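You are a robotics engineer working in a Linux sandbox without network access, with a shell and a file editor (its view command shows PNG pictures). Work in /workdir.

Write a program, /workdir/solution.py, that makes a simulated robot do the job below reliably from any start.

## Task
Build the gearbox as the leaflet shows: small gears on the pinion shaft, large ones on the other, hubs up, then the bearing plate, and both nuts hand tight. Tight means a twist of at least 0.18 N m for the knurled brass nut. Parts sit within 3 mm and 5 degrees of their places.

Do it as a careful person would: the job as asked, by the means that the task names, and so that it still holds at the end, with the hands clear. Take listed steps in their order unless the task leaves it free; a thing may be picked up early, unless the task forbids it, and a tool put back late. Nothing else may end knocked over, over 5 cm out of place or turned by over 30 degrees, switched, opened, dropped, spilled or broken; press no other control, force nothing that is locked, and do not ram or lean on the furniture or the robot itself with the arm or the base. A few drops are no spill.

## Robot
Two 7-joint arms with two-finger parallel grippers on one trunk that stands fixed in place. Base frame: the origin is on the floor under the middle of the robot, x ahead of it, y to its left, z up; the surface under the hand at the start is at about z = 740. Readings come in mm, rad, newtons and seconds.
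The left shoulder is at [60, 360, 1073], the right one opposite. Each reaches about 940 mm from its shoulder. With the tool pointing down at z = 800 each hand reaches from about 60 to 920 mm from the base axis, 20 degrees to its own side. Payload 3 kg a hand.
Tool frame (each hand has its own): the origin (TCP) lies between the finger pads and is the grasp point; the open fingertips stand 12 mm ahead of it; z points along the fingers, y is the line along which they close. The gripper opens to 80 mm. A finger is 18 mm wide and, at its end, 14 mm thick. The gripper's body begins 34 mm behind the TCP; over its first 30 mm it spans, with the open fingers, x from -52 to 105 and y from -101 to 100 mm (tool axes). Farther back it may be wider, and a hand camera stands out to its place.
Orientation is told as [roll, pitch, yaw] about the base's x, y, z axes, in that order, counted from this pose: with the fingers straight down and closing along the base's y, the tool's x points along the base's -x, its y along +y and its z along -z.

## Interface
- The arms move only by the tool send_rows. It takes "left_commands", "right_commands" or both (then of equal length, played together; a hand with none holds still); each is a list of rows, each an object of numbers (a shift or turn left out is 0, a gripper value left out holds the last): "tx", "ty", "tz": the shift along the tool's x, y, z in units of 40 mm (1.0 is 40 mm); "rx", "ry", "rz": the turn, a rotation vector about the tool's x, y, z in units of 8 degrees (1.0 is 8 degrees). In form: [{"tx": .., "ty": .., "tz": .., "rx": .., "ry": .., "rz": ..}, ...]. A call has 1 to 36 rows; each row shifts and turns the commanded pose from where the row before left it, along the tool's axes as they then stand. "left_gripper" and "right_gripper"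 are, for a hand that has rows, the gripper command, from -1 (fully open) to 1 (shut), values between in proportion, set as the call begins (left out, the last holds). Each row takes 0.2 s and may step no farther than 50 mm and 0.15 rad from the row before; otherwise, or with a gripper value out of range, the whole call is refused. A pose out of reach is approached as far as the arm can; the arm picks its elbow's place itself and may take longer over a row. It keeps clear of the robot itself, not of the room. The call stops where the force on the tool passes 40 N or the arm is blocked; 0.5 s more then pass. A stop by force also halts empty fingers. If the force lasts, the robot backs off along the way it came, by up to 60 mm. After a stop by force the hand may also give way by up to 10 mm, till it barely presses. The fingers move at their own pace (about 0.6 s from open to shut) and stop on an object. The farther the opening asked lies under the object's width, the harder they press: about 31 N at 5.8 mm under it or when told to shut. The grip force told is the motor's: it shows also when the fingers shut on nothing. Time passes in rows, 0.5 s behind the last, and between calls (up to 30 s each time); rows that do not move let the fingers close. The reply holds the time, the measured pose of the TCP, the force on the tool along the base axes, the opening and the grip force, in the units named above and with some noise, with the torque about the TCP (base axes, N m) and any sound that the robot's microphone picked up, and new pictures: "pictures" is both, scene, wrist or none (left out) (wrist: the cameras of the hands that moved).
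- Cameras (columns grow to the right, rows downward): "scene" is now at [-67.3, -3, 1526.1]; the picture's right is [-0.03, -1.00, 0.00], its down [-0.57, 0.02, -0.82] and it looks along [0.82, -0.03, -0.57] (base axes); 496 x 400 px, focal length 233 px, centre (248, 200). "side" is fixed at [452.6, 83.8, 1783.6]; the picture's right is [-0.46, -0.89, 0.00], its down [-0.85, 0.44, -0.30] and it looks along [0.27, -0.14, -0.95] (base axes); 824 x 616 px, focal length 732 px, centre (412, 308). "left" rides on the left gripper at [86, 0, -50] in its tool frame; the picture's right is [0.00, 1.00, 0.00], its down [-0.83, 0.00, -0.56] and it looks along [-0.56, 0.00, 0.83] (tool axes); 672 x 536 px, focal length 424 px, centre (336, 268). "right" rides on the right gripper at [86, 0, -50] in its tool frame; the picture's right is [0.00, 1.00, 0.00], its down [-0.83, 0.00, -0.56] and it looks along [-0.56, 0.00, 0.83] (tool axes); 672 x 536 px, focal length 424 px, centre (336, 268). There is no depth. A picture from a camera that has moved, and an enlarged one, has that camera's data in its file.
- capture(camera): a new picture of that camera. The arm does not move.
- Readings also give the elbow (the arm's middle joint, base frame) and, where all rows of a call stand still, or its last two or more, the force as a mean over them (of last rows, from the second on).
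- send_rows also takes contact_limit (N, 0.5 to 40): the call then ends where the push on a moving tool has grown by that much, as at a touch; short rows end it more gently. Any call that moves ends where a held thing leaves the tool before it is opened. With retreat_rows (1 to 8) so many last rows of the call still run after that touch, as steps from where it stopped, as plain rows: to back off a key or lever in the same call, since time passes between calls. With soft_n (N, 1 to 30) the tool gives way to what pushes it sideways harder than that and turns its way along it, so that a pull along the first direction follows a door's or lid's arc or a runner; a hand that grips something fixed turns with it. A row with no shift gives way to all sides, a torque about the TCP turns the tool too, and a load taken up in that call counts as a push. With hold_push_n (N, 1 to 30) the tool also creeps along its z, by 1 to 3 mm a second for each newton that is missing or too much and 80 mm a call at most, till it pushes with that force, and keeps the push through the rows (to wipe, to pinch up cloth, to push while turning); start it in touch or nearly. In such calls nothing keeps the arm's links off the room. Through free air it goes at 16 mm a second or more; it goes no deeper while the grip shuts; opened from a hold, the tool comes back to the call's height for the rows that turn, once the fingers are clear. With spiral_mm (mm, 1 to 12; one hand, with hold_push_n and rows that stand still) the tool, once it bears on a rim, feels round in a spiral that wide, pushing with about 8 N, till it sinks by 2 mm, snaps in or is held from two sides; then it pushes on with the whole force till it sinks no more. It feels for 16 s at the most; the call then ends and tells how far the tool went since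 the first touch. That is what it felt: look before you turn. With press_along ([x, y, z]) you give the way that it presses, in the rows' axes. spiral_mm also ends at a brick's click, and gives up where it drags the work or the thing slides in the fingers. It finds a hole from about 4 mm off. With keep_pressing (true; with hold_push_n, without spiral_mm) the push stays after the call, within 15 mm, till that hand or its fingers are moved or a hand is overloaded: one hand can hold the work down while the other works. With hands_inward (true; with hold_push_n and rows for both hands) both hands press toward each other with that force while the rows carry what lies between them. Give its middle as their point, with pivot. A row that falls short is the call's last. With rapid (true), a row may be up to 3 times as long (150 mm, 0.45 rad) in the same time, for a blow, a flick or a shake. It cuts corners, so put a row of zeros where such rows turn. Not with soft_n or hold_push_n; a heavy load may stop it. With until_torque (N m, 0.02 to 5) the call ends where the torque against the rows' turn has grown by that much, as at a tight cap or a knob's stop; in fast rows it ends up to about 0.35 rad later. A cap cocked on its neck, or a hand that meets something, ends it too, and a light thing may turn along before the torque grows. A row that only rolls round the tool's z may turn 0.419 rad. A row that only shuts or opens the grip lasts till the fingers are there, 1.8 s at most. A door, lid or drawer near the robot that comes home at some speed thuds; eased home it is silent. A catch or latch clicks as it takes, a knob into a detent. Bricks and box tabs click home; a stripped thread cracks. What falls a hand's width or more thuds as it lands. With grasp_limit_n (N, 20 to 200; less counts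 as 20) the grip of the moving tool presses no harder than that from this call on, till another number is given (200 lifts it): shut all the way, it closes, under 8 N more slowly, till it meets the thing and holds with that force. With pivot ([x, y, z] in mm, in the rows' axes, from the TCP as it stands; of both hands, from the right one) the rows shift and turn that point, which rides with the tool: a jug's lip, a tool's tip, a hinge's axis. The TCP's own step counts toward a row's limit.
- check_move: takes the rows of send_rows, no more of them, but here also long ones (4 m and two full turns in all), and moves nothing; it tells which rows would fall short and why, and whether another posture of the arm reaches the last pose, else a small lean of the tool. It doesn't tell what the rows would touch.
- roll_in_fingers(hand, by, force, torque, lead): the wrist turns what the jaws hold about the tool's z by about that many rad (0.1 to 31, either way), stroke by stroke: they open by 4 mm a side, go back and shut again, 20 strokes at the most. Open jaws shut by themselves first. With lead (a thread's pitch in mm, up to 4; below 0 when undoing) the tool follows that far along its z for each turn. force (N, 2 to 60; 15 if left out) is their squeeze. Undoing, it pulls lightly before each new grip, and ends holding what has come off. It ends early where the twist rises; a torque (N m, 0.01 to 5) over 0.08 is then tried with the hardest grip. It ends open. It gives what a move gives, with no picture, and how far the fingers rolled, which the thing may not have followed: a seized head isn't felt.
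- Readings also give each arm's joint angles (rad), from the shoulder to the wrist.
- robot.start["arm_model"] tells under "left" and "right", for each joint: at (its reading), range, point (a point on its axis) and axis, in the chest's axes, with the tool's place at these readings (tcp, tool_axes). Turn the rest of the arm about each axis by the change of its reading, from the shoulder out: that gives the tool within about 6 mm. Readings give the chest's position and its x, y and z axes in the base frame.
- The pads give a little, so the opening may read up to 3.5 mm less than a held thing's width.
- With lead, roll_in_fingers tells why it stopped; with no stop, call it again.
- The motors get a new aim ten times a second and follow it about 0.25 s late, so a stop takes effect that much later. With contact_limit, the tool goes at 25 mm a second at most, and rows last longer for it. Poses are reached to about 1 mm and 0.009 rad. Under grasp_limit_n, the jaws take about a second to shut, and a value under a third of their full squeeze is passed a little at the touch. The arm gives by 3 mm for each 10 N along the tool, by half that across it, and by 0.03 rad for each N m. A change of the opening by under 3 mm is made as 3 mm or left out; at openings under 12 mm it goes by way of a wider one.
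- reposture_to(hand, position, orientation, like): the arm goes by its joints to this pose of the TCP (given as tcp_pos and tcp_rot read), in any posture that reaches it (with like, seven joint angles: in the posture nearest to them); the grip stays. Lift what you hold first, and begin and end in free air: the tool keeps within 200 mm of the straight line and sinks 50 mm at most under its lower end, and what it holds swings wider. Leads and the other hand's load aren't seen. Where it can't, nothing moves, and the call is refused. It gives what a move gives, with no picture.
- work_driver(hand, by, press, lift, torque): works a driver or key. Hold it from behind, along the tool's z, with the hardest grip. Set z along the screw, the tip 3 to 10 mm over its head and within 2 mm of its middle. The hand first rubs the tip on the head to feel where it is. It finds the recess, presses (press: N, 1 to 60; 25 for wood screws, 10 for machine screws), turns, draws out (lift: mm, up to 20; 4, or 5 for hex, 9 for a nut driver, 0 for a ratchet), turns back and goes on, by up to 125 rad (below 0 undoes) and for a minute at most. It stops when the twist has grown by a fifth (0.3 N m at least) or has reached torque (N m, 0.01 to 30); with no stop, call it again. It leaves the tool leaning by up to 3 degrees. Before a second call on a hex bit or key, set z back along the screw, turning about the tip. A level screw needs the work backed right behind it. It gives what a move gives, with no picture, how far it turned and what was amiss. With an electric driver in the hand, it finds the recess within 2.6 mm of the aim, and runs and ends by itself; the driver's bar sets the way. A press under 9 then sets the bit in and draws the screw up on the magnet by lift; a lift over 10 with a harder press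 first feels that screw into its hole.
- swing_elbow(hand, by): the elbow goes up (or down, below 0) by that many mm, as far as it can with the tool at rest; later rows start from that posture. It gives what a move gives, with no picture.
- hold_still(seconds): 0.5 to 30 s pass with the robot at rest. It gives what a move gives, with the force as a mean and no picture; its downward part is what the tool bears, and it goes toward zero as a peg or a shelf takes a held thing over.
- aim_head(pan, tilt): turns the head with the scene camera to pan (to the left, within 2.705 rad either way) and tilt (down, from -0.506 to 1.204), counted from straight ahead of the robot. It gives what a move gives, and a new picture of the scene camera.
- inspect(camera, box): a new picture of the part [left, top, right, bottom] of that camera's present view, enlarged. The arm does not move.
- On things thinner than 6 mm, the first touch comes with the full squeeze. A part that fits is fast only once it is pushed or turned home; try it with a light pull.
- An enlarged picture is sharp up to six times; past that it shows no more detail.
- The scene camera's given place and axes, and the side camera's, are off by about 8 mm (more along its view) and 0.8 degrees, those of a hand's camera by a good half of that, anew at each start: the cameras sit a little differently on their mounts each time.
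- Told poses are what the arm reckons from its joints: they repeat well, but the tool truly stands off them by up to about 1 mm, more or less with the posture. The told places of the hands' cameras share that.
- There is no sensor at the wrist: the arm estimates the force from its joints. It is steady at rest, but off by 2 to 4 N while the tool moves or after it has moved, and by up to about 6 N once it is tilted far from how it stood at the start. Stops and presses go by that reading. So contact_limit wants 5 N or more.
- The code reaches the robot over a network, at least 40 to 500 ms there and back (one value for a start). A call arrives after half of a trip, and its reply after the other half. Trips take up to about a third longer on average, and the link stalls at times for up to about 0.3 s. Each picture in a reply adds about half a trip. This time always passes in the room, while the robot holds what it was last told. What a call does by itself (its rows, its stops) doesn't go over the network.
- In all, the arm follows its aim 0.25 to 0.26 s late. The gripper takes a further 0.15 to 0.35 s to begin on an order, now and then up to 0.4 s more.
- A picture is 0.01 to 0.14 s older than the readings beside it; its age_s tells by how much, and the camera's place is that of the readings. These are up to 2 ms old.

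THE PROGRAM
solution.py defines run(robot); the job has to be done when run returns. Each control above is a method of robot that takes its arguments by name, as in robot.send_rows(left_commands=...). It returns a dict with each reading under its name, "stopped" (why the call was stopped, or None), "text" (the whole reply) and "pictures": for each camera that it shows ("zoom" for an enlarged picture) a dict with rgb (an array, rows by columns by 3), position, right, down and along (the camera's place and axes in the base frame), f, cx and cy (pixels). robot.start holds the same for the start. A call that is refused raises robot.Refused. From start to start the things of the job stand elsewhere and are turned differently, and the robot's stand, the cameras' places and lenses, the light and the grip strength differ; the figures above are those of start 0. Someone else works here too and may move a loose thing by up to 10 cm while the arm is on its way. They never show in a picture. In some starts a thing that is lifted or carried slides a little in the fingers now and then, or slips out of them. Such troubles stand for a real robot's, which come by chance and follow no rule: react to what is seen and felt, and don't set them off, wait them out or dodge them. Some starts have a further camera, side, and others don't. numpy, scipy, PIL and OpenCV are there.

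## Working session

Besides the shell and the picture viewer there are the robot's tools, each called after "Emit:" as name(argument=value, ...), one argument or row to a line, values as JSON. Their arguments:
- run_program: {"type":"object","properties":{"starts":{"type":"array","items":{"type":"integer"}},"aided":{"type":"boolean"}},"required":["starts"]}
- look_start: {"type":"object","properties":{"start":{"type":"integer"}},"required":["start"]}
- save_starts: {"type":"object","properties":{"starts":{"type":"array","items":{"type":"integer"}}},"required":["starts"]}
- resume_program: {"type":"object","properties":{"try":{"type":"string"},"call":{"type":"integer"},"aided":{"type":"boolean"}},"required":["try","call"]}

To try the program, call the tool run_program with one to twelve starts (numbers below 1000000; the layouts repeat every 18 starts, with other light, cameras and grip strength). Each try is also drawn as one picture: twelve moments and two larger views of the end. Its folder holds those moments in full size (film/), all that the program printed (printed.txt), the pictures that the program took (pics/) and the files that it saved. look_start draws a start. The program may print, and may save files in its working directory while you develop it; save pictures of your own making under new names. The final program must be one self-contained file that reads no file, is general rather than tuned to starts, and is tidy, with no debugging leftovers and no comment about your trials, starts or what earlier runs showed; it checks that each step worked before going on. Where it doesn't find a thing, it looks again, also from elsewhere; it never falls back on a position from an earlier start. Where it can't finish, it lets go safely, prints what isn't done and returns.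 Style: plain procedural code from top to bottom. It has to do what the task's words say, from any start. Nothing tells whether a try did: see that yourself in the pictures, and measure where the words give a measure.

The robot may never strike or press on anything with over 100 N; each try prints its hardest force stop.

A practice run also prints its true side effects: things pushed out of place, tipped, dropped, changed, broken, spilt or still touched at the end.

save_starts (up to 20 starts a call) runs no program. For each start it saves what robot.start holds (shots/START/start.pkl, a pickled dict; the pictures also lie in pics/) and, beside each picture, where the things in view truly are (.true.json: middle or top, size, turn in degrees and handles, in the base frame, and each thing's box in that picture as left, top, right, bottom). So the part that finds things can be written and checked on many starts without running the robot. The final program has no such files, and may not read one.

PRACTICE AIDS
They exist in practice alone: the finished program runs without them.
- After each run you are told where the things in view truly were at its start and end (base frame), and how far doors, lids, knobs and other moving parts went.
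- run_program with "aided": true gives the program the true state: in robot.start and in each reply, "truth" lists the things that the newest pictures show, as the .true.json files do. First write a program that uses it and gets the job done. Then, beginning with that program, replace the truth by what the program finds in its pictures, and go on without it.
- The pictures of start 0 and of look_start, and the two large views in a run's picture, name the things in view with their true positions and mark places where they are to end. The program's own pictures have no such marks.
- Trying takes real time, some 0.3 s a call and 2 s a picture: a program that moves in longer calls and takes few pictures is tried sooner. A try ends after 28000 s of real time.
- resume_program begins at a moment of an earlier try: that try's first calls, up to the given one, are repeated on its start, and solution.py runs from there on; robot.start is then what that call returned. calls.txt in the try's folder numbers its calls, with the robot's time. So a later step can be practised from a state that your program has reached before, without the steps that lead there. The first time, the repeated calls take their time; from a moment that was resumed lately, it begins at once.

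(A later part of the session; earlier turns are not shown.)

```bash
cd /workdir && cat src/a_head.py src/b_see.py
```

```text
"""Builds the gearbox of the leaflet: shafts, gears, bearing plate, nuts.

All lengths are in mm, in the robot's base frame. A pose is a pair (position, axes). A part's own
origin is the middle of its underside, with z along its bore; the plate's and the housing's origin
lies on the splined shaft's axis, with x towards the pinion shaft.
"""
import itertools

import cv2
import numpy as np
from scipy import ndimage, optimize
from scipy.spatial.transform import Rotation

TABLE = 740.0
UP = np.array([0.0, 0.0, 1.0])
DOWN_AXES = np.diag([-1.0, 1.0, -1.0])
CAMERA = (86.0, 0.0, -50.0)  # a hand's camera, in tool axes
SIDE = {'left': 1.0, 'right': -1.0}
BENCH = (530.0, 940.0, -560.0, 480.0)  # x and y limits of where parts are looked for

# Places along the housing, and the heights of its features above the table.
SPLINED, PINION, STUDS = 0.0, 48.0, (-54.0, 92.0)
BEARING_TOP, POST_TOP, STUD_TOP = 48.0, 124.0, 150.0
IN_BLOCK, BLOCK_PITCH = TABLE + 8.0, 70.0  # the height of the shafts' feet in their block, and their spacing
THREAD_PITCH = 1.25

# grip: the width where a part is held. tips: how high over its underside the fingertips then are.
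SHAFT = dict(kind='shaft', grip=15.0)
GEAR = dict(kind='gear', height=18.0, grip=24.5, tips=11.0)
PLATE = dict(kind='plate', radius=19.0, height=12.0, grip=21.5, tips=3.5)
NUT = dict(kind='nut', radius=13.0, height=14.0, grip=25.0, tips=3.0)
HOUSING = dict(kind='housing')

# The parts in the leaflet's order. seat: place along the housing and height of the underside.
PARTS = {
    'splined shaft': dict(SHAFT, radius=10.5, height=122.0, seat=(SPLINED, 31.0), collars=[(10.5, 17, 20)]),
    'pinion shaft': dict(SHAFT, radius=15.0, height=112.0, seat=(PINION, 31.0), collars=[(14, 20, 29), (10, 17, 38)]),
    'large red gear': dict(GEAR, paint='red', radius=37.0, seat=(SPLINED, 51.0)),
    'large yellow gear': dict(GEAR, paint='yellow', radius=33.0, seat=(SPLINED, 69.0)),
    'small yellow gear': dict(GEAR, paint='yellow', radius=19.0, seat=(PINION, 69.0)),
    'large green gear': dict(GEAR, paint='green', radius=30.0, seat=(SPLINED, 87.0)),
    'small green gear': dict(GEAR, paint='green', radius=22.0, seat=(PINION, 87.0)),
    'large blue gear': dict(GEAR, paint='blue', radius=28.0, seat=(SPLINED, 105.0)),
    'small blue gear': dict(GEAR, paint='blue', radius=24.0, seat=(PINION, 105.0)),
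    'bearing plate': dict(PLATE, seat=(SPLINED, POST_TOP)),
    'first nut': dict(NUT, seat=(STUDS[0], 134.0)),
    'second nut': dict(NUT, seat=(STUDS[1], 134.0)),
}

state = {}  # what is known of the robot and the bench


def upturned(part):
    """The shape of a gear or nut that lies on its head. blur: by how much its edges may stray."""
    if part['kind'] == 'gear':
        return dict(part, kind='upturned gear', grip=2 * part['radius'] - 1, tips=6.0, blur=0.5)
    return dict(part, kind='upturned nut', blur=0.6)


# ---------------------------------------------------------------- geometry

def turned(rotvec):
    return Rotation.from_rotvec(rotvec).as_matrix()


def rotvec_of(axes):
    return Rotation.from_matrix(axes).as_rotvec()


def unit(v):
    return v / np.linalg.norm(v, axis=-1, keepdims=True)


def circle(count):
    angles = np.arange(count) * 2 * np.pi / count
    return np.stack([np.cos(angles), np.sin(angles), 0 * angles], axis=1)


def placed(pose, points):
    return pose[0] + np.asarray(points, float) @ pose[1].T


def combined(outer, inner):
    return placed(outer, inner[0]), outer[1] @ inner[1]


def inverted(pose):
    return -pose[0] @ pose[1], pose[1].T


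def flat_pose(x, y, z=TABLE, yaw=0.0):
    return np.array([x, y, z], float), turned(UP * yaw)


def yaw_of(pose):
    return np.arctan2(pose[1][1, 0], pose[1][0, 0])


def gap(a, b):
    return np.hypot(a[0] - b[0], a[1] - b[1])


# ---------------------------------------------------------------- pictures

def camera_of(view):
    """The camera's pose, with the error of its mount taken out."""
    mount = state['mount'][view['hand']]
    return combined(view['told'], (mount[:3], turned(mount[3:])))


def project(view, points):
    position, axes = camera_of(view)
    local = (points - position) @ axes
    return view['f'] * local[..., :2] / np.maximum(local[..., 2:], 1.0) + view['centre']


def make_view(picture, hand, tool, opening):
    axes = turned(rotvec_of(np.array([picture['right'], picture['down'], picture['along']], float).T))
    view = dict(hand=hand, tool=tool, opening=opening, rgb=picture['rgb'], f=picture['f'],
                told=(np.array(picture['position'], float), axes),
                centre=np.array([picture['cx'], picture['cy']]) - 0.5)
    develop(view)
    return view


def develop(view):
    """Adds maps of brightness and colour to a view. They are NaN where the fingers are."""
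    smooth = cv2.GaussianBlur(view['rgb'].astype(np.float32), (0, 0), 0.7)
    log = np.log(smooth * state['gains'][view['hand']] + 12).astype(np.float32)
    hidden = np.zeros(log.shape[:2], np.uint8)
    half = view['opening'] / 2
    for side in (-1, 1):
        corners = [(x, side * (half + y), z) for x in (-10.5, 10.5)
                   for y, z in ((-0.5, 13), (15, 13), (-0.5, -12), (18, -6), (34, -36), (12, -36))]
        outline = project(view, placed(view['tool'], corners)).round().astype(np.int32)
        cv2.fillConvexPoly(hidden, cv2.convexHull(outline), 1)
    log[hidden > 0] = np.nan
    redness = log[..., 0] - log[..., 1]
    warmth = (log[..., 0] + log[..., 1]) / 2 - log[..., 2]
    view['maps'] = dict(
        light=log.mean(axis=2),
        red=np.maximum(redness - 0.55 * abs(warmth), 0),
        green=np.maximum(-redness - 0.55 * abs(warmth), 0),
        yellow=np.maximum(warmth - 1.9 * abs(redness), 0),
        blue=np.maximum(-warmth, 0),
        grey=np.clip(1 - np.hypot(redness, warmth) / 0.5, 0, 1),
        not_wood=np.minimum(np.hypot(redness - 0.24, warmth - 0.46) / 0.35, 1))


def sample(view, feature, points):
    pixels = project(view, points)
    return ndimage.map_coordinates(view['maps'][feature], [pixels[..., 1], pixels[..., 0]], order=1, cval=np.nan)


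def level_grid(z, box, step):
    x, y = np.meshgrid(np.arange(box[0], box[1], step), np.arange(box[2], box[3], step), indexing='ij')
    return np.stack([x, y, np.full(x.shape, z)], axis=-1)


def from_above(view, feature, grid):
    pixels = project(view, grid).astype(np.float32)
    return cv2.remap(view['maps'][feature], pixels[..., 0], pixels[..., 1], cv2.INTER_LINEAR, borderValue=np.nan)


def ring_contrast(image, step, inner, outer, margin):
    """At every cell, by how much a ring around it stands out from what borders on the ring."""
    half = int((outer + margin) / step) + 1
    radius = np.hypot(*np.mgrid[-half:half + 1, -half:half + 1]) * step
    ring = (radius >= inner) & (radius <= outer)
    border = (radius >= inner - margin) & (radius <= outer + margin) & ~ring
    seen = np.isfinite(image).astype(np.float32)
    means = []
    for mask in (ring, border):
        kernel = (mask / mask.sum()).astype(np.float32)
        share = cv2.filter2D(seen, -1, kernel, borderType=cv2.BORDER_CONSTANT)
        total = cv2.filter2D(np.nan_to_num(image), -1, kernel, borderType=cv2.BORDER_CONSTANT)
        means.append(np.where(share > 0.6, total / np.maximum(share, 0.6), np.nan))
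    return np.nan_to_num(means[0] - means[1])


def peaks(score, grid, least, count):
    tops = np.argwhere((score == ndimage.maximum_filter(score, 11)) & (score > least))
    tops = sorted(map(tuple, tops), key=lambda cell: -score[cell])
    return [grid[cell] for cell in tops[:count]]


def mean_seen(values):
    seen = np.isfinite(values)
    return values[seen].mean() if seen.mean() > 0.4 else np.nan


# ---------------------------------------------------------------- fitting a part's edges

EDGE_STEP = 0.125
_REACH = np.arange(-3, 3.01, EDGE_STEP)
_RISE = _REACH * np.exp(-_REACH ** 2 / 0.6)
_RIDGE = (1 - _REACH ** 2 / 1.7) * np.exp(-_REACH ** 2 / 3.4)
_RIDGE -= _RIDGE.mean()
PROFILES = {name: 2 * k / abs(k).sum() for name, k in
            dict(rise=_RISE, fall=-_RISE, ridge=_RIDGE, trough=-_RIDGE).items()}


def rings_of(part):
    """The circles that show on a part: (feature, profile, least contrast, x of middle, radius, height)."""
    if part['kind'] == 'housing':
        return [('light', 'trough', 0.12, x, 12.86, BEARING_TOP) for x in (SPLINED, PINION)]
    if part['kind'] == 'plate':
        return ([('light', 'trough', 0.12, x, 12.5, 12.0) for x in (SPLINED, PINION)]
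                + [('light', 'rise', 0.12, x, 4.4, 9.7) for x in STUDS])
    if part['kind'] == 'nut':
        return [('light', 'rise', 0.15, 0.0, 4.1, 13.4), ('yellow', 'fall', 0.08, 0.0, 12.4, 13.7)]
    if part['kind'] == 'upturned nut':
        return [('light', 'rise', 0.15, 0.0, 4.4, 13.6)] + [('yellow', 'fall', 0.08, 0.0, 12.5, z) for z in (0.5, 9.7)]
    if part['kind'] == 'upturned gear':
        return [(('light', 'grey'), 'either', 0.15, 0.0, radius, 18.0) for radius in (8.2, part['radius'] - 4.7)]
    rings = [(part['paint'], 'rise', 0.04, 0.0, 9.15, 18.0), (part['paint'], 'fall', 0.04, 0.0, 11.9, 18.0)]
    if part['radius'] > 23:
        rings.append((part['paint'], 'ridge', 0.04, 0.0, part['radius'] - 7, 9.0))
    return rings


def outline_sides(towards_eye):
    """The directions from an upright shaft's axis to the two lines of its outline."""
    level = towards_eye * (1, 1, 0)
    along = 7.5 / np.linalg.norm(level, axis=-1, keepdims=True).clip(10)
    return [along * unit(level) + side * np.sqrt(1 - along ** 2) * np.cross(UP, unit(level)) for side in (-1, 1)]


def marks_of(part, eye):
    """Edge points that show from eye, in the part's frame: (feature, profile, least, points, normals, tangents)."""
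    if part['kind'] == 'shaft':
        heights = np.linspace(38, part['height'] - 9, 30)[:, None] * UP
        return [(('light', 'grey'), 'either', 0.05, heights + 7.5 * side, np.tile(side, (30, 1)), np.tile(UP, (30, 1)))
                for side in outline_sides(eye)]
    marks = []
    for feature, profile, least, x, radius, height in rings_of(part):
        normals = circle(int(24 + 1.5 * radius))
        points = normals * radius + (x, 0, height)
        shows = np.ones(len(points), bool)
        if part['kind'] in ('nut', 'upturned nut') and profile == 'fall':
            shows = (((eye - points) * normals).sum(axis=1) < 0) == (height > 1)
        if height < 10 and part['kind'] in ('gear', 'upturned nut'):  # the hub or collar hides some of the ring
            for level in (part['height'] - 4, part['height']):
                passing = points + (eye - points) * (level - height) / (eye[2] - height)
                shows &= np.hypot(passing[:, 0], passing[:, 1]) > (14.5 if part['kind'] == 'gear' else 9.5)
        marks.append((feature, profile, least, points[shows], normals[shows], np.cross(UP, normals[shows])))
    return marks


def profile_response(lines, profile):
    return np.lib.stride_tricks.sliding_window_view(lines, len(_REACH), axis=1) @ PROFILES[profile]


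def seen_edges(view, part, pose, span):
    """Looks across each expected edge point for the real edge.

    Gives the points, the normals of the planes through the camera and the real edges, and the points'
    distances from those planes (NaN where no edge shows).
    """
    eye = camera_of(view)[0]
    offsets = np.arange(-span - 3, span + 3.01, EDGE_STEP)
    rim = len(_REACH) // 2
    found = []
    for feature, profile, least, points, normals, tangents in marks_of(part, placed(inverted(pose), eye)):
        points, normals, tangents = placed(pose, points), normals @ pose[1].T, tangents @ pose[1].T
        lines = points[:, None] + normals[:, None] * offsets[:, None]
        if profile == 'either':
            response = sum(abs(profile_response(sample(view, f, lines), 'rise')) for f in feature)
        else:
            response = profile_response(sample(view, feature, lines), profile)
        in_view = np.isfinite(response[:, response.shape[1] // 2])
        response = np.nan_to_num(response)
        real = points + normals * offsets[rim + response.argmax(axis=1), None]
        planes = unit(np.cross(real - eye, tangents))
        misses = np.where(response.max(axis=1) > least, ((points - real) * planes).sum(axis=1), np.nan)
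        found.append((points[in_view], planes[in_view], misses[in_view]))
    return [np.concatenate(column) for column in zip(*found)]


def robust_step(slopes, misses, freedom, drift, scale):
    """The change that brings the misses to zero, heedless of outliers; freedom bounds drift + change."""
    use = np.isfinite(misses)
    slopes, misses = slopes[use], misses[use]
    prior = np.diag(1 / np.asarray(freedom, float) ** 2)
    change = np.zeros(len(freedom))
    for _ in range(8):
        weights = 1 / (1 + ((misses + slopes @ change) / scale) ** 2) / 0.4 ** 2
        change = -np.linalg.solve(slopes.T @ (slopes * weights[:, None]) + prior,
                                  slopes.T @ (weights * misses) + prior @ drift)
    return change


def fit(views, part, pose, freedom, frame=None, spans=(3.0, 1.5, 1.0)):
    """Moves a pose onto the edges in the views. freedom: likely shifts and turns, in frame (origin, axes).

    Gives the pose and the share of the edge points in view that agree with it.
    """
    origin, axes = frame or (pose[0], np.eye(3))
    drift, agree = np.zeros(6), 0.0
    for span in spans:
        points, planes, misses = map(np.concatenate, zip(*[seen_edges(view, part, pose, span) for view in views]))
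        if np.isfinite(misses).sum() < 12:
            return pose, 0.0
        slopes = np.hstack([planes @ axes, np.cross(points - origin, planes) @ axes])
        change = robust_step(slopes, misses, freedom, drift, span / 4)
        drift += change
        turn = turned(axes @ change[3:])
        pose = origin + turn @ (pose[0] - origin) + axes @ change[:3], turn @ pose[1]
        origin = origin + axes @ change[:3]
        pixel = np.linalg.norm(pose[0] - camera_of(views[0])[0]) / views[0]['f']
        agree = (abs(np.nan_to_num(misses + slopes @ change, nan=9.0)) < part.get('blur', 0.15) + pixel / 2).mean()
    return pose, agree


def on_level(part):
    """The freedom of a part that lies flat at a known height."""
    return 10, 10, 1e-3, 1e-5, 1e-5, 0.2 if part['kind'] in ('plate', 'housing') else 1e-5
```

```bash
cd /workdir && cat src/c_find.py src/e_survey.py
```

```text
# ---------------------------------------------------------------- finding things on the bench

def ring_mean(view, feature, pose, radius, height, x=0.0):
    return mean_seen(sample(view, feature, placed(pose, circle(36) * radius + (x, 0, height))))


def gear_likeness(view, part, pose):
    """How well the gear's size and painted ring suit what lies at the pose."""
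    radius, paint = part['radius'], part['paint']
    size = ring_mean(view, 'not_wood', pose, radius - 4.5, 7) - ring_mean(view, 'not_wood', pose, radius + 3.5, 3)
    if radius < 23:
        return size
    beside = ring_mean(view, paint, pose, radius - 3.5, 8)
    ring = (ring_mean(view, paint, pose, radius - 7, 9) - beside) / max(ring_mean(view, paint, pose, 10.5, 18), 0.1)
    return size + 0.5 * min(ring, 1.0) - 0.15


def spot_gears(view, box, paint):
    grid = level_grid(TABLE + 18, box, 1.0)
    contrast = ring_contrast(np.minimum(from_above(view, paint, grid), 0.4), 1.0, 9.1, 12.0, 2.5)
    found = []
    for spot in peaks(contrast, grid, 0.04, 5):
        pose = flat_pose(spot[0], spot[1])
        likeness, name = max((np.nan_to_num(gear_likeness(view, part, pose)), name)
                             for name, part in PARTS.items() if part.get('paint') == paint)
        if likeness > 0.3 and not ring_mean(view, paint, pose, 6.0, 18) > 0.6 * ring_mean(view, paint, pose, 10.5, 18):
            pose, agree = fit([view], PARTS[name], pose, on_level(PARTS[name]))
            if agree > 0.55:
                found.append((name, PARTS[name], pose, agree))
    return found


def radial_range(view, pose, ways, radii, height):
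    """By how much the brightness typically varies across a ring-shaped face, along the given ways out."""
    values = sample(view, 'light', placed(pose, ways[:, None] * radii[:, None] + height * UP))
    return np.median(np.nan_to_num(np.ptp(values, axis=1)))


def fit_nut(view, pose):
    """Fits a nut that lies either way up. Gives its shape, its pose and the agreement."""
    upright, over = (fit([view], part, pose, on_level(part)) for part in (NUT, upturned(NUT)))
    near_side = circle(36)[circle(36) @ unit(placed(inverted(pose), camera_of(view)[0]) * (1, 1, 0)) > 0.5]
    collar = radial_range(view, over[0], near_side, np.linspace(7, 11, 9), NUT['height']) > 0.33
    return (upturned(NUT), *over) if collar and over[1] > upright[1] + 0.1 else (NUT, *upright)


def spot_nuts(view, box):
    grid = level_grid(TABLE + 14, box, 1.0)
    brass = ring_contrast(np.minimum(from_above(view, 'yellow', grid), 0.4), 1.0, 5.0, 12.0, 4.0)
    hole = -ring_contrast(from_above(view, 'light', grid), 1.0, 0.0, 3.5, 5.0)
    found = []
    for spot in peaks(brass.clip(0) * hole.clip(0), grid, 0.02, 5):
        part, pose, agree = fit_nut(view, flat_pose(spot[0], spot[1]))
        radii = (7, 10) if part is NUT else (6, 8)
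        face = sample(view, 'yellow', placed(pose, np.vstack([circle(24) * radius + 14 * UP for radius in radii])))
        if agree > 0.5 and mean_seen(face) > 0.12 and (face < 0.3 * mean_seen(face)).mean() < 0.1:
            found.append(('nut', part, pose, agree))
    return found


def spot_upturned_gear(view, box, name):
    """A gear on its head shows no paint, only a plain grey disc within its teeth."""
    part = upturned(PARTS[name])
    grid = level_grid(TABLE + 16, box, 1.0)
    contrast = ring_contrast(from_above(view, 'not_wood', grid), 1.0, 0.0, part['radius'], 6.0)
    found = []
    for spot in peaks(contrast, grid, 0.25, 8):
        pose, agree = fit([view], part, flat_pose(spot[0], spot[1]), on_level(part), spans=(4.0, 2.0, 1.0))
        plain = (radial_range(view, pose, circle(36), np.linspace(10, part['radius'] - 6.5, 6), 18) < 0.15
                 and ring_mean(view, 'grey', pose, 10.5, 18) > 0.7)
        if plain and agree > 0.65 and clearance(placed(pose, circle(8) * part['radius'] / 2), obstacles()) > -3:
            found.append((name, part, pose, agree))
    return found


def seal_pairs(view, box, z):
    """Poses of two dark seal rings that lie as far apart as the shafts, taken both ways round."""
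    grid = level_grid(z, box, 1.0)
    spots = peaks(-ring_contrast(from_above(view, 'light', grid), 1.0, 11.2, 14.2, 2.5), grid, 0.15, 10)
    return [(a[0], a[1], np.arctan2(b[1] - a[1], b[0] - a[0]))
            for a in spots for b in spots if abs(gap(a, b) - PINION) < 5.5]


def spot_plate(view, box):
    found = []
    for x, y, yaw in seal_pairs(view, box, TABLE + 12):
        pose, agree = fit([view], PLATE, flat_pose(x, y, TABLE, yaw), on_level(PLATE))
        holes = [ring_mean(view, 'light', pose, 7.0, 10, stud) - ring_mean(view, 'light', pose, 2.5, 10, stud)
                 for stud in STUDS]
        if agree > 0.6 and mean_seen(np.array(holes)) > 0.25:
            found.append(('bearing plate', PLATE, pose, agree))
    return found


def spot_loose_parts(view, sought=None):
    """The gears, nuts and plate that lie flat on the bench where the view is steep and whole enough to trust.

    Gives (name, shape, pose) for each, the surest first. The sought gear is also looked for on its head.
    """
    eye = camera_of(view)[0]
    reach = 1.35 * (eye[2] - TABLE)
    box = (max(BENCH[0] - 30, eye[0] - reach - 60), min(BENCH[1], eye[0] + reach + 60),
           max(BENCH[2], eye[1] - reach - 60), min(BENCH[3], eye[1] + reach + 60))
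    if box[1] - box[0] < 60 or box[3] - box[2] < 60:
        return []
    found = spot_nuts(view, box) + spot_plate(view, box)
    for paint in ('red', 'yellow', 'green', 'blue'):
        found += spot_gears(view, box, paint)
    if sought is not None and PARTS[sought]['kind'] == 'gear' and all(name != sought for name, *_ in found):
        found += [(name, part, pose, 0.0) for name, part, pose, _ in spot_upturned_gear(view, box, sought)]
    sure = []
    for name, part, pose, _ in sorted(found, key=lambda spotted: -spotted[3]):
        whole = np.isfinite(sample(view, 'light', placed(pose, circle(16) * 13 + part['height'] * UP))).all()
        if whole and gap(pose[0], eye) < reach and all(gap(pose[0], other[0]) > 20 for _, _, other in sure):
            sure.append((name, part, pose))
    return sure


def spot_housing(view):
    """The housing is where two seal rings stand in line with the wide dark ring of the big bearing."""
    best, least = None, 0.35
    for x, y, yaw in seal_pairs(view, BENCH, TABLE + BEARING_TOP):
        pose = flat_pose(x, y, TABLE, yaw)
        for shift in level_grid(0.0, (-16, 17, -8, 9), 4.0).reshape(-1, 3):
            moved = placed(pose, shift), pose[1]
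            dark = ring_mean(view, 'light', moved, 28, 43, 168) - ring_mean(view, 'light', moved, 19, 43, 168)
            if dark > least and ring_mean(view, 'grey', moved, 45, 20, 168) > 0.5:
                best, least = pose, dark
    return best


def shaft_likeness(views, spots):
    """For each spot, how plainly the outline of an upright shaft shows over it in all views."""
    heights = np.linspace(TABLE + 48, TABLE + 108, 9)[:, None, None] * UP
    scores = []
    for view in views:
        edges = []
        for side in outline_sides(camera_of(view)[0] - spots):
            inside, outside = (spots * (1, 1, 0) + heights + side * radius for radius in (6.3, 8.7))
            step = sum(abs(sample(view, f, inside) - sample(view, f, outside)) for f in ('light', 'grey'))
            edges.append(np.minimum(step, 0.3))
        scores.append(np.nan_to_num(np.minimum(*edges), nan=0.03).mean(axis=0))
    return np.sqrt(scores).mean(axis=0) ** 2


def standing_shaft(views, part, spots, least=0.0):
    """The pose of a shaft on one of the spots, from views on two sides, or None. least: agreement asked of each."""
    likeness = shaft_likeness(views, spots)
    pose, agree = fit(views, part, flat_pose(*spots[likeness.argmax()]), on_level(part), spans=(1.2, 1.0))
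    in_each = all(fit([view], part, pose, [1e-3] * 6, spans=(1.0,))[1] >= least for view in views)
    return pose if likeness.max() > 0.09 and agree > 0.35 and in_each else None


def spots_around(middle, least, most, step=0.6):
    spots = level_grid(middle[2], (middle[0] - most, middle[0] + most, middle[1] - most, middle[1] + most), step)
    distance = np.linalg.norm(spots - middle, axis=-1)
    return spots[(distance >= least) & (distance <= most)]


def spot_red_bands(view):
    """Where the pinion shaft may stand in its block, going by small patches of red."""
    grid = level_grid(TABLE + 39, BENCH, 2.0)
    red = ring_contrast(np.minimum(from_above(view, 'red', grid), 0.4), 2.0, 0.0, 9.0, 14.0)
    eye = camera_of(view)[0]
    return [(spot + 8 * unit(spot - eye)) * (1, 1, 0) + IN_BLOCK * UP for spot in peaks(red, grid, 0.06, 12)]


def spot_leaflet(views):
    """Points round the white leaflet's footprint: what is pale in every view that sees it."""
    grid = level_grid(TABLE, (BENCH[0], BENCH[1] + 160, BENCH[2], BENCH[3]), 4.0)
    seen, pale = 0, 0
    for view in views:
        light, grey = (from_above(view, feature, grid) for feature in ('light', 'grey'))
        white = (grey > 0.6) & (light > np.nanmedian(light[grey < 0.2]) + 0.1)
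        pale = pale + ndimage.binary_closing(white, np.ones((7, 7))) * np.isfinite(light)
        seen = seen + np.isfinite(light)
    local = placed(inverted(state['housing']), grid)
    behind = local[..., 1] < np.where(abs(local[..., 0] - 74) < 200, -110, -70)
    sheet = ndimage.binary_opening((pale == seen) & (seen > 0) & behind, np.ones((5, 5)))
    if sheet.sum() < 200:
        return np.zeros((0, 2))
    corners = cv2.convexHull(grid[sheet][:, :2].astype(np.float32))[:, 0]
    return np.vstack([np.linspace(a, b, int(gap(a, b) / 12) + 1, endpoint=False)
                      for a, b in zip(corners, np.roll(corners, 1, axis=0))])


# ---------------------------------------------------------------- finding a part that has fallen over

def rims_of(part):
    """For each cylinder that goes to make up a gear, nut or shaft, points on its two rims."""
    if part['kind'] == 'gear':
        cylinders = [(part['radius'] - 1, 0, 9), (12, 0, 18)]
    elif part['kind'] == 'nut':
        cylinders = [(12.5, 4, 14), (9, 0, 14)]
    else:
        cylinders = [(7.5, 0, part['height']), *part['collars']]
    return np.array([np.vstack([circle(20) * radius + z * UP for z in ends]) for radius, *ends in cylinders])


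def silhouette(view, bodies):
    """Where convex bodies, each given by points on it, lie in the view's picture."""
    mask = np.zeros(view['rgb'].shape[:2], np.uint8)
    for outline in project(view, bodies):
        cv2.fillConvexPoly(mask, cv2.convexHull((outline * 8).astype(np.int32)), 1, shift=3)
    return mask


def mark_strange(view):
    """Adds a map that is above zero where the view shows something unknown, and below zero on bare wood."""
    ring, bodies = circle(16), []
    for x, y, cos, sin, length, width, rounding, top in obstacles(touched=False):
        frame = flat_pose(x, y, TABLE, np.arctan2(sin, cos))
        edge = placed(frame, ring * rounding + np.sign(ring) * (length, width, 0))
        bodies.append(np.vstack([edge, edge + (top - TABLE) * UP]))
    unknown = 1 - silhouette(view, np.array(bodies))
    unlike_wood = np.nan_to_num(view['maps']['not_wood'] - 0.7).clip(-0.3) / 0.3
    view['maps']['strange'] = (unlike_wood * unknown).astype(np.float32)


def spot_strangers(view):
    """The middles of the unknown things that a view shows on the bench, the nearest first."""
    mark_strange(view)
    grid, eye = level_grid(TABLE + 10, BENCH, 2.0), camera_of(view)[0]
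    strange = (from_above(view, 'strange', grid) > 0) & (unit(eye - grid)[..., 2] > 0.5)
    blobs, count = ndimage.label(ndimage.binary_opening(strange, np.ones((5, 5))))
    spots = [grid[blobs == blob].mean(axis=0) for blob in range(1, count + 1) if 50 < (blobs == blob).sum() < 3000]
    return sorted(spots, key=lambda spot: gap(spot, view['tool'][0]))


def grooves(views, part, pose):
    """How much the brightness varies round a shaft's top, where splines tell it from the foot."""
    ring = placed(pose, circle(48) * 7.5 + (part['height'] - 11) * UP)
    return np.mean([np.nan_to_num(abs(np.diff(sample(view, 'light', ring), 2))) for view in views])


def fit_silhouette(views, part, spot):
    """The pose in which the part best covers the unknown thing at the spot in the views, or None."""
    rims = rims_of(part)
    for view in views:
        mark_strange(view)

    def pose_of(along, across, height, slant, yaw):
        axes = turned(UP * yaw) @ turned((0, slant, 0))
        return placed(flat_pose(*spot[:2], TABLE, yaw), (along, across, height)) - axes[:, 2] * part['height'] / 2, axes

    def misfit(values):
        bodies = placed(pose_of(*values), rims)
        covered = sum(view['maps']['strange'][silhouette(view, bodies) > 0].sum() for view in views)
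        return 300 * max(TABLE - 1 - bodies[..., 2].min(), 0) - covered

    along, slants = (50, (0.9, 2.2)) if part['kind'] == 'shaft' else (25, (0, np.pi))
    bounds = [(-along, along), (-20, 20), (6, 45), slants, (-4, 4)]
    rough = optimize.differential_evolution(misfit, bounds, popsize=14, maxiter=50, seed=0, polish=False).x
    steps = np.vstack([np.zeros(5), np.diag((3, 3, 3, 0.1, 0.1))])
    either_end_first = rough, rough * (-1, -1, 1, -1, 1) + (0, 0, 0, np.pi, np.pi)
    fits = [optimize.minimize(misfit, start, method='Nelder-Mead',
                              options=dict(initial_simplex=start + steps, maxfev=300)) for start in either_end_first]
    best = min(fits, key=lambda found: found.fun * (1 + grooves(views, part, pose_of(*found.x))))
    pose, inside, around = pose_of(*best.x), [], []
    for view in views:
        mask = silhouette(view, placed(pose, rims))
        inside += list(view['maps']['strange'][mask > 0])
        around += list(view['maps']['strange'][cv2.dilate(mask, np.ones((15, 15), np.uint8)) > mask])
    shown, bare = np.count_nonzero(inside), np.count_nonzero(around)
    log('  silhouette', placed(pose, UP * part['height'] / 2), pose[1][:, 2], sum(inside) / max(shown, 1), sum(around) / max(bare, 1), shown / len(inside), [(f.fun, grooves(views, part, pose_of(*f.x))) for f in fits])
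    suits = shown > 0.3 * len(inside) and sum(inside) > 0.35 * shown and sum(around) < -0.8 * bare
    return pose if suits and (part['kind'] != 'shaft' or abs(pose[1][2, 2]) < 0.65) else None


def fallen(part, pose):
    """The shape and pose to reckon with for a part that lies on its side or aslant.

    That pose is of a frame under the place to grip, with y across the part; inner is the part's pose in it.
    """
    shaft, bore = part['kind'] == 'shaft', pose[1][:, 2]
    middle = placed(pose, dict(shaft=75.0, gear=4.5, nut=9.0)[part['kind']] * UP)
    lean = 0.0 if shaft else np.clip((np.arccos(bore[2]) + np.pi / 2) % np.pi - np.pi / 2, -0.5, 0.5)
    axes = turned(UP * np.arctan2(bore[1], bore[0])) @ turned((0, lean, 0))
    reach = min(8 + 25 * shaft * abs(bore[2]), middle[2] - TABLE - 2)
    heights = (placed(pose, rims_of(part)) - middle) @ axes[:, 2]
    depth = max(-heights.min(), reach)
    frame = middle - depth * axes[:, 2], axes
    shape = dict(part, inner=combined(inverted(frame), pose), tips=depth - reach)
    if shaft:
        return dict(shape, kind='lying shaft', height=depth + 7.5), frame
    return dict(shape, kind='aslant', height=depth + heights.max() + 3, grip=2 * part['radius'] - 1), frame

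# ---------------------------------------------------------------- getting to know the bench

def find_housing():
    for x, y, pitch in ((640, -30, 0.0), (590, -30, -0.1), (680, -150, 0.0), (660, 90, 0.0), (720, -50, 0.0)):
        view = look_from('right', (x, y, 1040), pitch=pitch)
        pose = spot_housing(view)
        if pose is not None:
            state['housing'] = pose
            return
    raise RuntimeError('the housing is not to be found')


def adjust_mount(views):
    """Fits the camera's mount and the housing's place to the bearings' seal rings in all views."""
    hand, drift = views[0]['hand'], np.zeros(9)
    freedom = 4, 4, 9, 0.008, 0.008, 0.008, *((10, 10, 0.1) if hand == 'right' else (1, 1, 0.005))
    housing = state['housing']
    for span in (None, None, 1.5, 1.0):
        slopes, misses = [], []
        for view in views:
            camera = camera_of(view)
            guess = housing
            if span is None:
                box = housing[0][0] - 90, housing[0][0] + 90, housing[0][1] - 90, housing[0][1] + 90
                poses = [flat_pose(x, y, TABLE, yaw) for x, y, yaw in seal_pairs(view, box, TABLE + BEARING_TOP)]
                guess = min(poses, key=lambda pose: gap(pose[0], housing[0]), default=housing)
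            points, planes, miss = seen_edges(view, HOUSING, guess, span or 2.0)
            moved = placed(housing, placed(inverted(guess), points))
            misses.append(miss + ((moved - points) * planes).sum(axis=1))
            slopes.append(np.hstack([-planes @ camera[1], -np.cross(moved - camera[0], planes) @ camera[1],
                                     planes[:, :2], np.cross(moved - housing[0], planes)[:, 2:]]))
        slopes, misses = np.vstack(slopes), np.concatenate(misses)
        change = robust_step(slopes, misses, freedom, drift, (span or 8.0) / 4)
        drift += change
        state['mount'][hand] = drift[:6].copy()
        housing = housing[0] + (change[6], change[7], 0), turned(UP * change[8]) @ housing[1]
    return housing, (abs(np.nan_to_num(misses + slopes @ change, nan=9.0)) < 0.4).mean()


def calibrate(hand):
    """Looks at the bearings from several sides to learn how the hand's camera sits and what it takes for grey."""
    seats = placed(state['housing'], (PINION / 2, 0, 0))
    inward = unit((shoulder(hand) - seats) * (1, 1, 0))
    middle = seats + (0 if hand == 'right' else 55) * inward
    views = [look_from(hand, middle + offset, yaw) for offset, yaw in (
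        ((-60, 40, 290), 0.0), ((-60, -50 if hand == 'right' else 0, 290), 0.0), ((-10, 0, 190), 0.9 * SIDE[hand]),
        ((-10, 0, 190), -0.3 * SIDE[hand]), ((-10, 0, 190), -1.3 * SIDE[hand]))]
    housing, agree = adjust_mount(views)
    log('calibrate', hand, state['mount'][hand], housing[0], agree)
    if agree < 0.6:
        raise RuntimeError(f'the {hand} camera does not show the bearings plainly')
    if hand == 'right':
        state['housing'] = housing
    steel = placed(housing, np.vstack([circle(40) * 17 + (x, 0, BEARING_TOP) for x in (SPLINED, PINION)]))
    corner = np.array(views[0]['rgb'].shape[1::-1]) - 1
    pixels = [project(view, steel).round().astype(int).clip(0, corner) for view in views]
    grey = np.median(np.vstack([view['rgb'][p[:, 1], p[:, 0]] for view, p in zip(views, pixels)]), axis=0)
    state['gains'][hand] = grey.mean() / grey
    for view in views[:2]:
        develop(view)
    return views[:2]


def loose_parts():
    return [name for name in PARTS if name not in state['fitted'] and all(name != n for n, _ in state['held'].values())]


def forget_round(point, distance):
    """Forgets where the loose parts near a point lie, so that they are looked for anew."""
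    for name in loose_parts():
        standing = state['shapes'][name]['kind'] == 'shaft'
        if name in state['poses'] and not standing and gap(state['poses'][name][0], point) < distance:
            del state['poses'][name]


def note_parts(view, sought=None):
    """Brings the places of the loose parts that a view shows up to date."""
    poses, free = state['poses'], loose_parts()
    for name, shape, pose in spot_loose_parts(view, sought):
        if name == 'nut':
            nuts = [nut for nut in free if PARTS[nut]['kind'] == 'nut']
            name = min(nuts, key=lambda nut: gap(poses[nut][0], pose[0]) if nut in poses else 15, default=None)
        if name in free:
            forget_round(pose[0], 20)
            poses[name], state['shapes'][name] = pose, shape
            free.remove(name)


# Stances (position, yaw, pitch) from which the bench is looked over.
SURVEY = {
    'right': [((600, -290, 1040), 0.0, -0.1), ((560, -60, 1000), 0.0, -0.1)],
    'left': [((590, 290, 1040), 0.0, -0.1), ((790, 210, 1000), -1.2, 0.0), ((770, 250, 1000), 0.0, 0.0)],
}
WIDER_SURVEY = {
    'right': [((620, -420, 980), 0.0, -0.3), ((780, -400, 980), 0.0, -0.1), ((780, -290, 980), 1.2, -0.1),
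              ((560, -200, 960), 0.0, -0.3), ((640, -150, 980), 1.2, -0.1), ((760, -100, 1000), 0.0, -0.1)],
    'left': [((580, 100, 960), 0.0, -0.3), ((640, 400, 980), 0.0, -0.3), ((780, 380, 980), 0.0, -0.1),
             ((660, 120, 980), -1.2, -0.1), ((780, 120, 980), 0.0, 0.0)],
}


def foot_height(spot):
    """How high a shaft's foot stands at the spot: in a socket of the block, on the block or on the bench."""
    x, y, _ = abs(placed(inverted(state['block']), spot))
    if np.hypot(x - BLOCK_PITCH / 2, y) < 6:
        return IN_BLOCK
    return TABLE + 24 if x < 55 and y < 20 else TABLE


def find_splined(views, pinion):
    """Finds the splined shaft in the block beside the pinion shaft or, if the block is known, anywhere near."""
    part = PARTS['splined shaft']
    if 'block' in state and foot_height(pinion) == IN_BLOCK:
        socket = placed(state['block'], (-BLOCK_PITCH / 2, 0, IN_BLOCK - TABLE))
        return (standing_shaft(views, part, spots_around(socket, 0, 4))
                or standing_shaft(views, part, spots_around(pinion, 20, 170, 1.0), least=0.4))
    splined = standing_shaft(views, part, spots_around(pinion, BLOCK_PITCH - 3, BLOCK_PITCH + 3))
    if splined is not None:
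        middle, along = (pinion + splined[0]) / 2, pinion - splined[0]
        state['block'] = flat_pose(middle[0], middle[1], TABLE, np.arctan2(along[1], along[0]))
    return splined


def find_shafts(views):
    """Finds the standing shafts, from two near views of each patch of red that may be the pinion's band."""
    red_gear = state['poses'].get('large red gear')
    for band in [band for view in views if view['hand'] == 'right' for band in spot_red_bands(view)]:
        if red_gear is not None and gap(band, red_gear[0]) < 55:
            continue
        sides = [look_from('right', band + (-70, y, 200), yaw, 0.1) for y, yaw in ((-130, 0.55), (20, -0.35))]
        found = {'pinion shaft': standing_shaft(sides, PARTS['pinion shaft'], spots_around(band, 0, 14))}
        if found['pinion shaft'] and 'splined shaft' not in state['fitted']:
            found['splined shaft'] = find_splined(sides, found['pinion shaft'][0])
        if all(found.values()):
            for name, (foot, _) in found.items():
                state['poses'][name] = flat_pose(foot[0], foot[1], foot_height(foot))
                state['stood'][name], state['shapes'][name] = state['poses'][name][0], PARTS[name]
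            state['block views'] = sides
            return


def learn_bench():
    find_housing()
    views = []
    for hand in ('right', 'left'):
        views += calibrate(hand)
        for stance in SURVEY[hand]:
            views.append(look_from(hand, *stance))
            note_parts(views[-1])
    state['leaflet'] = spot_leaflet(views)
    find_shafts(views)
```

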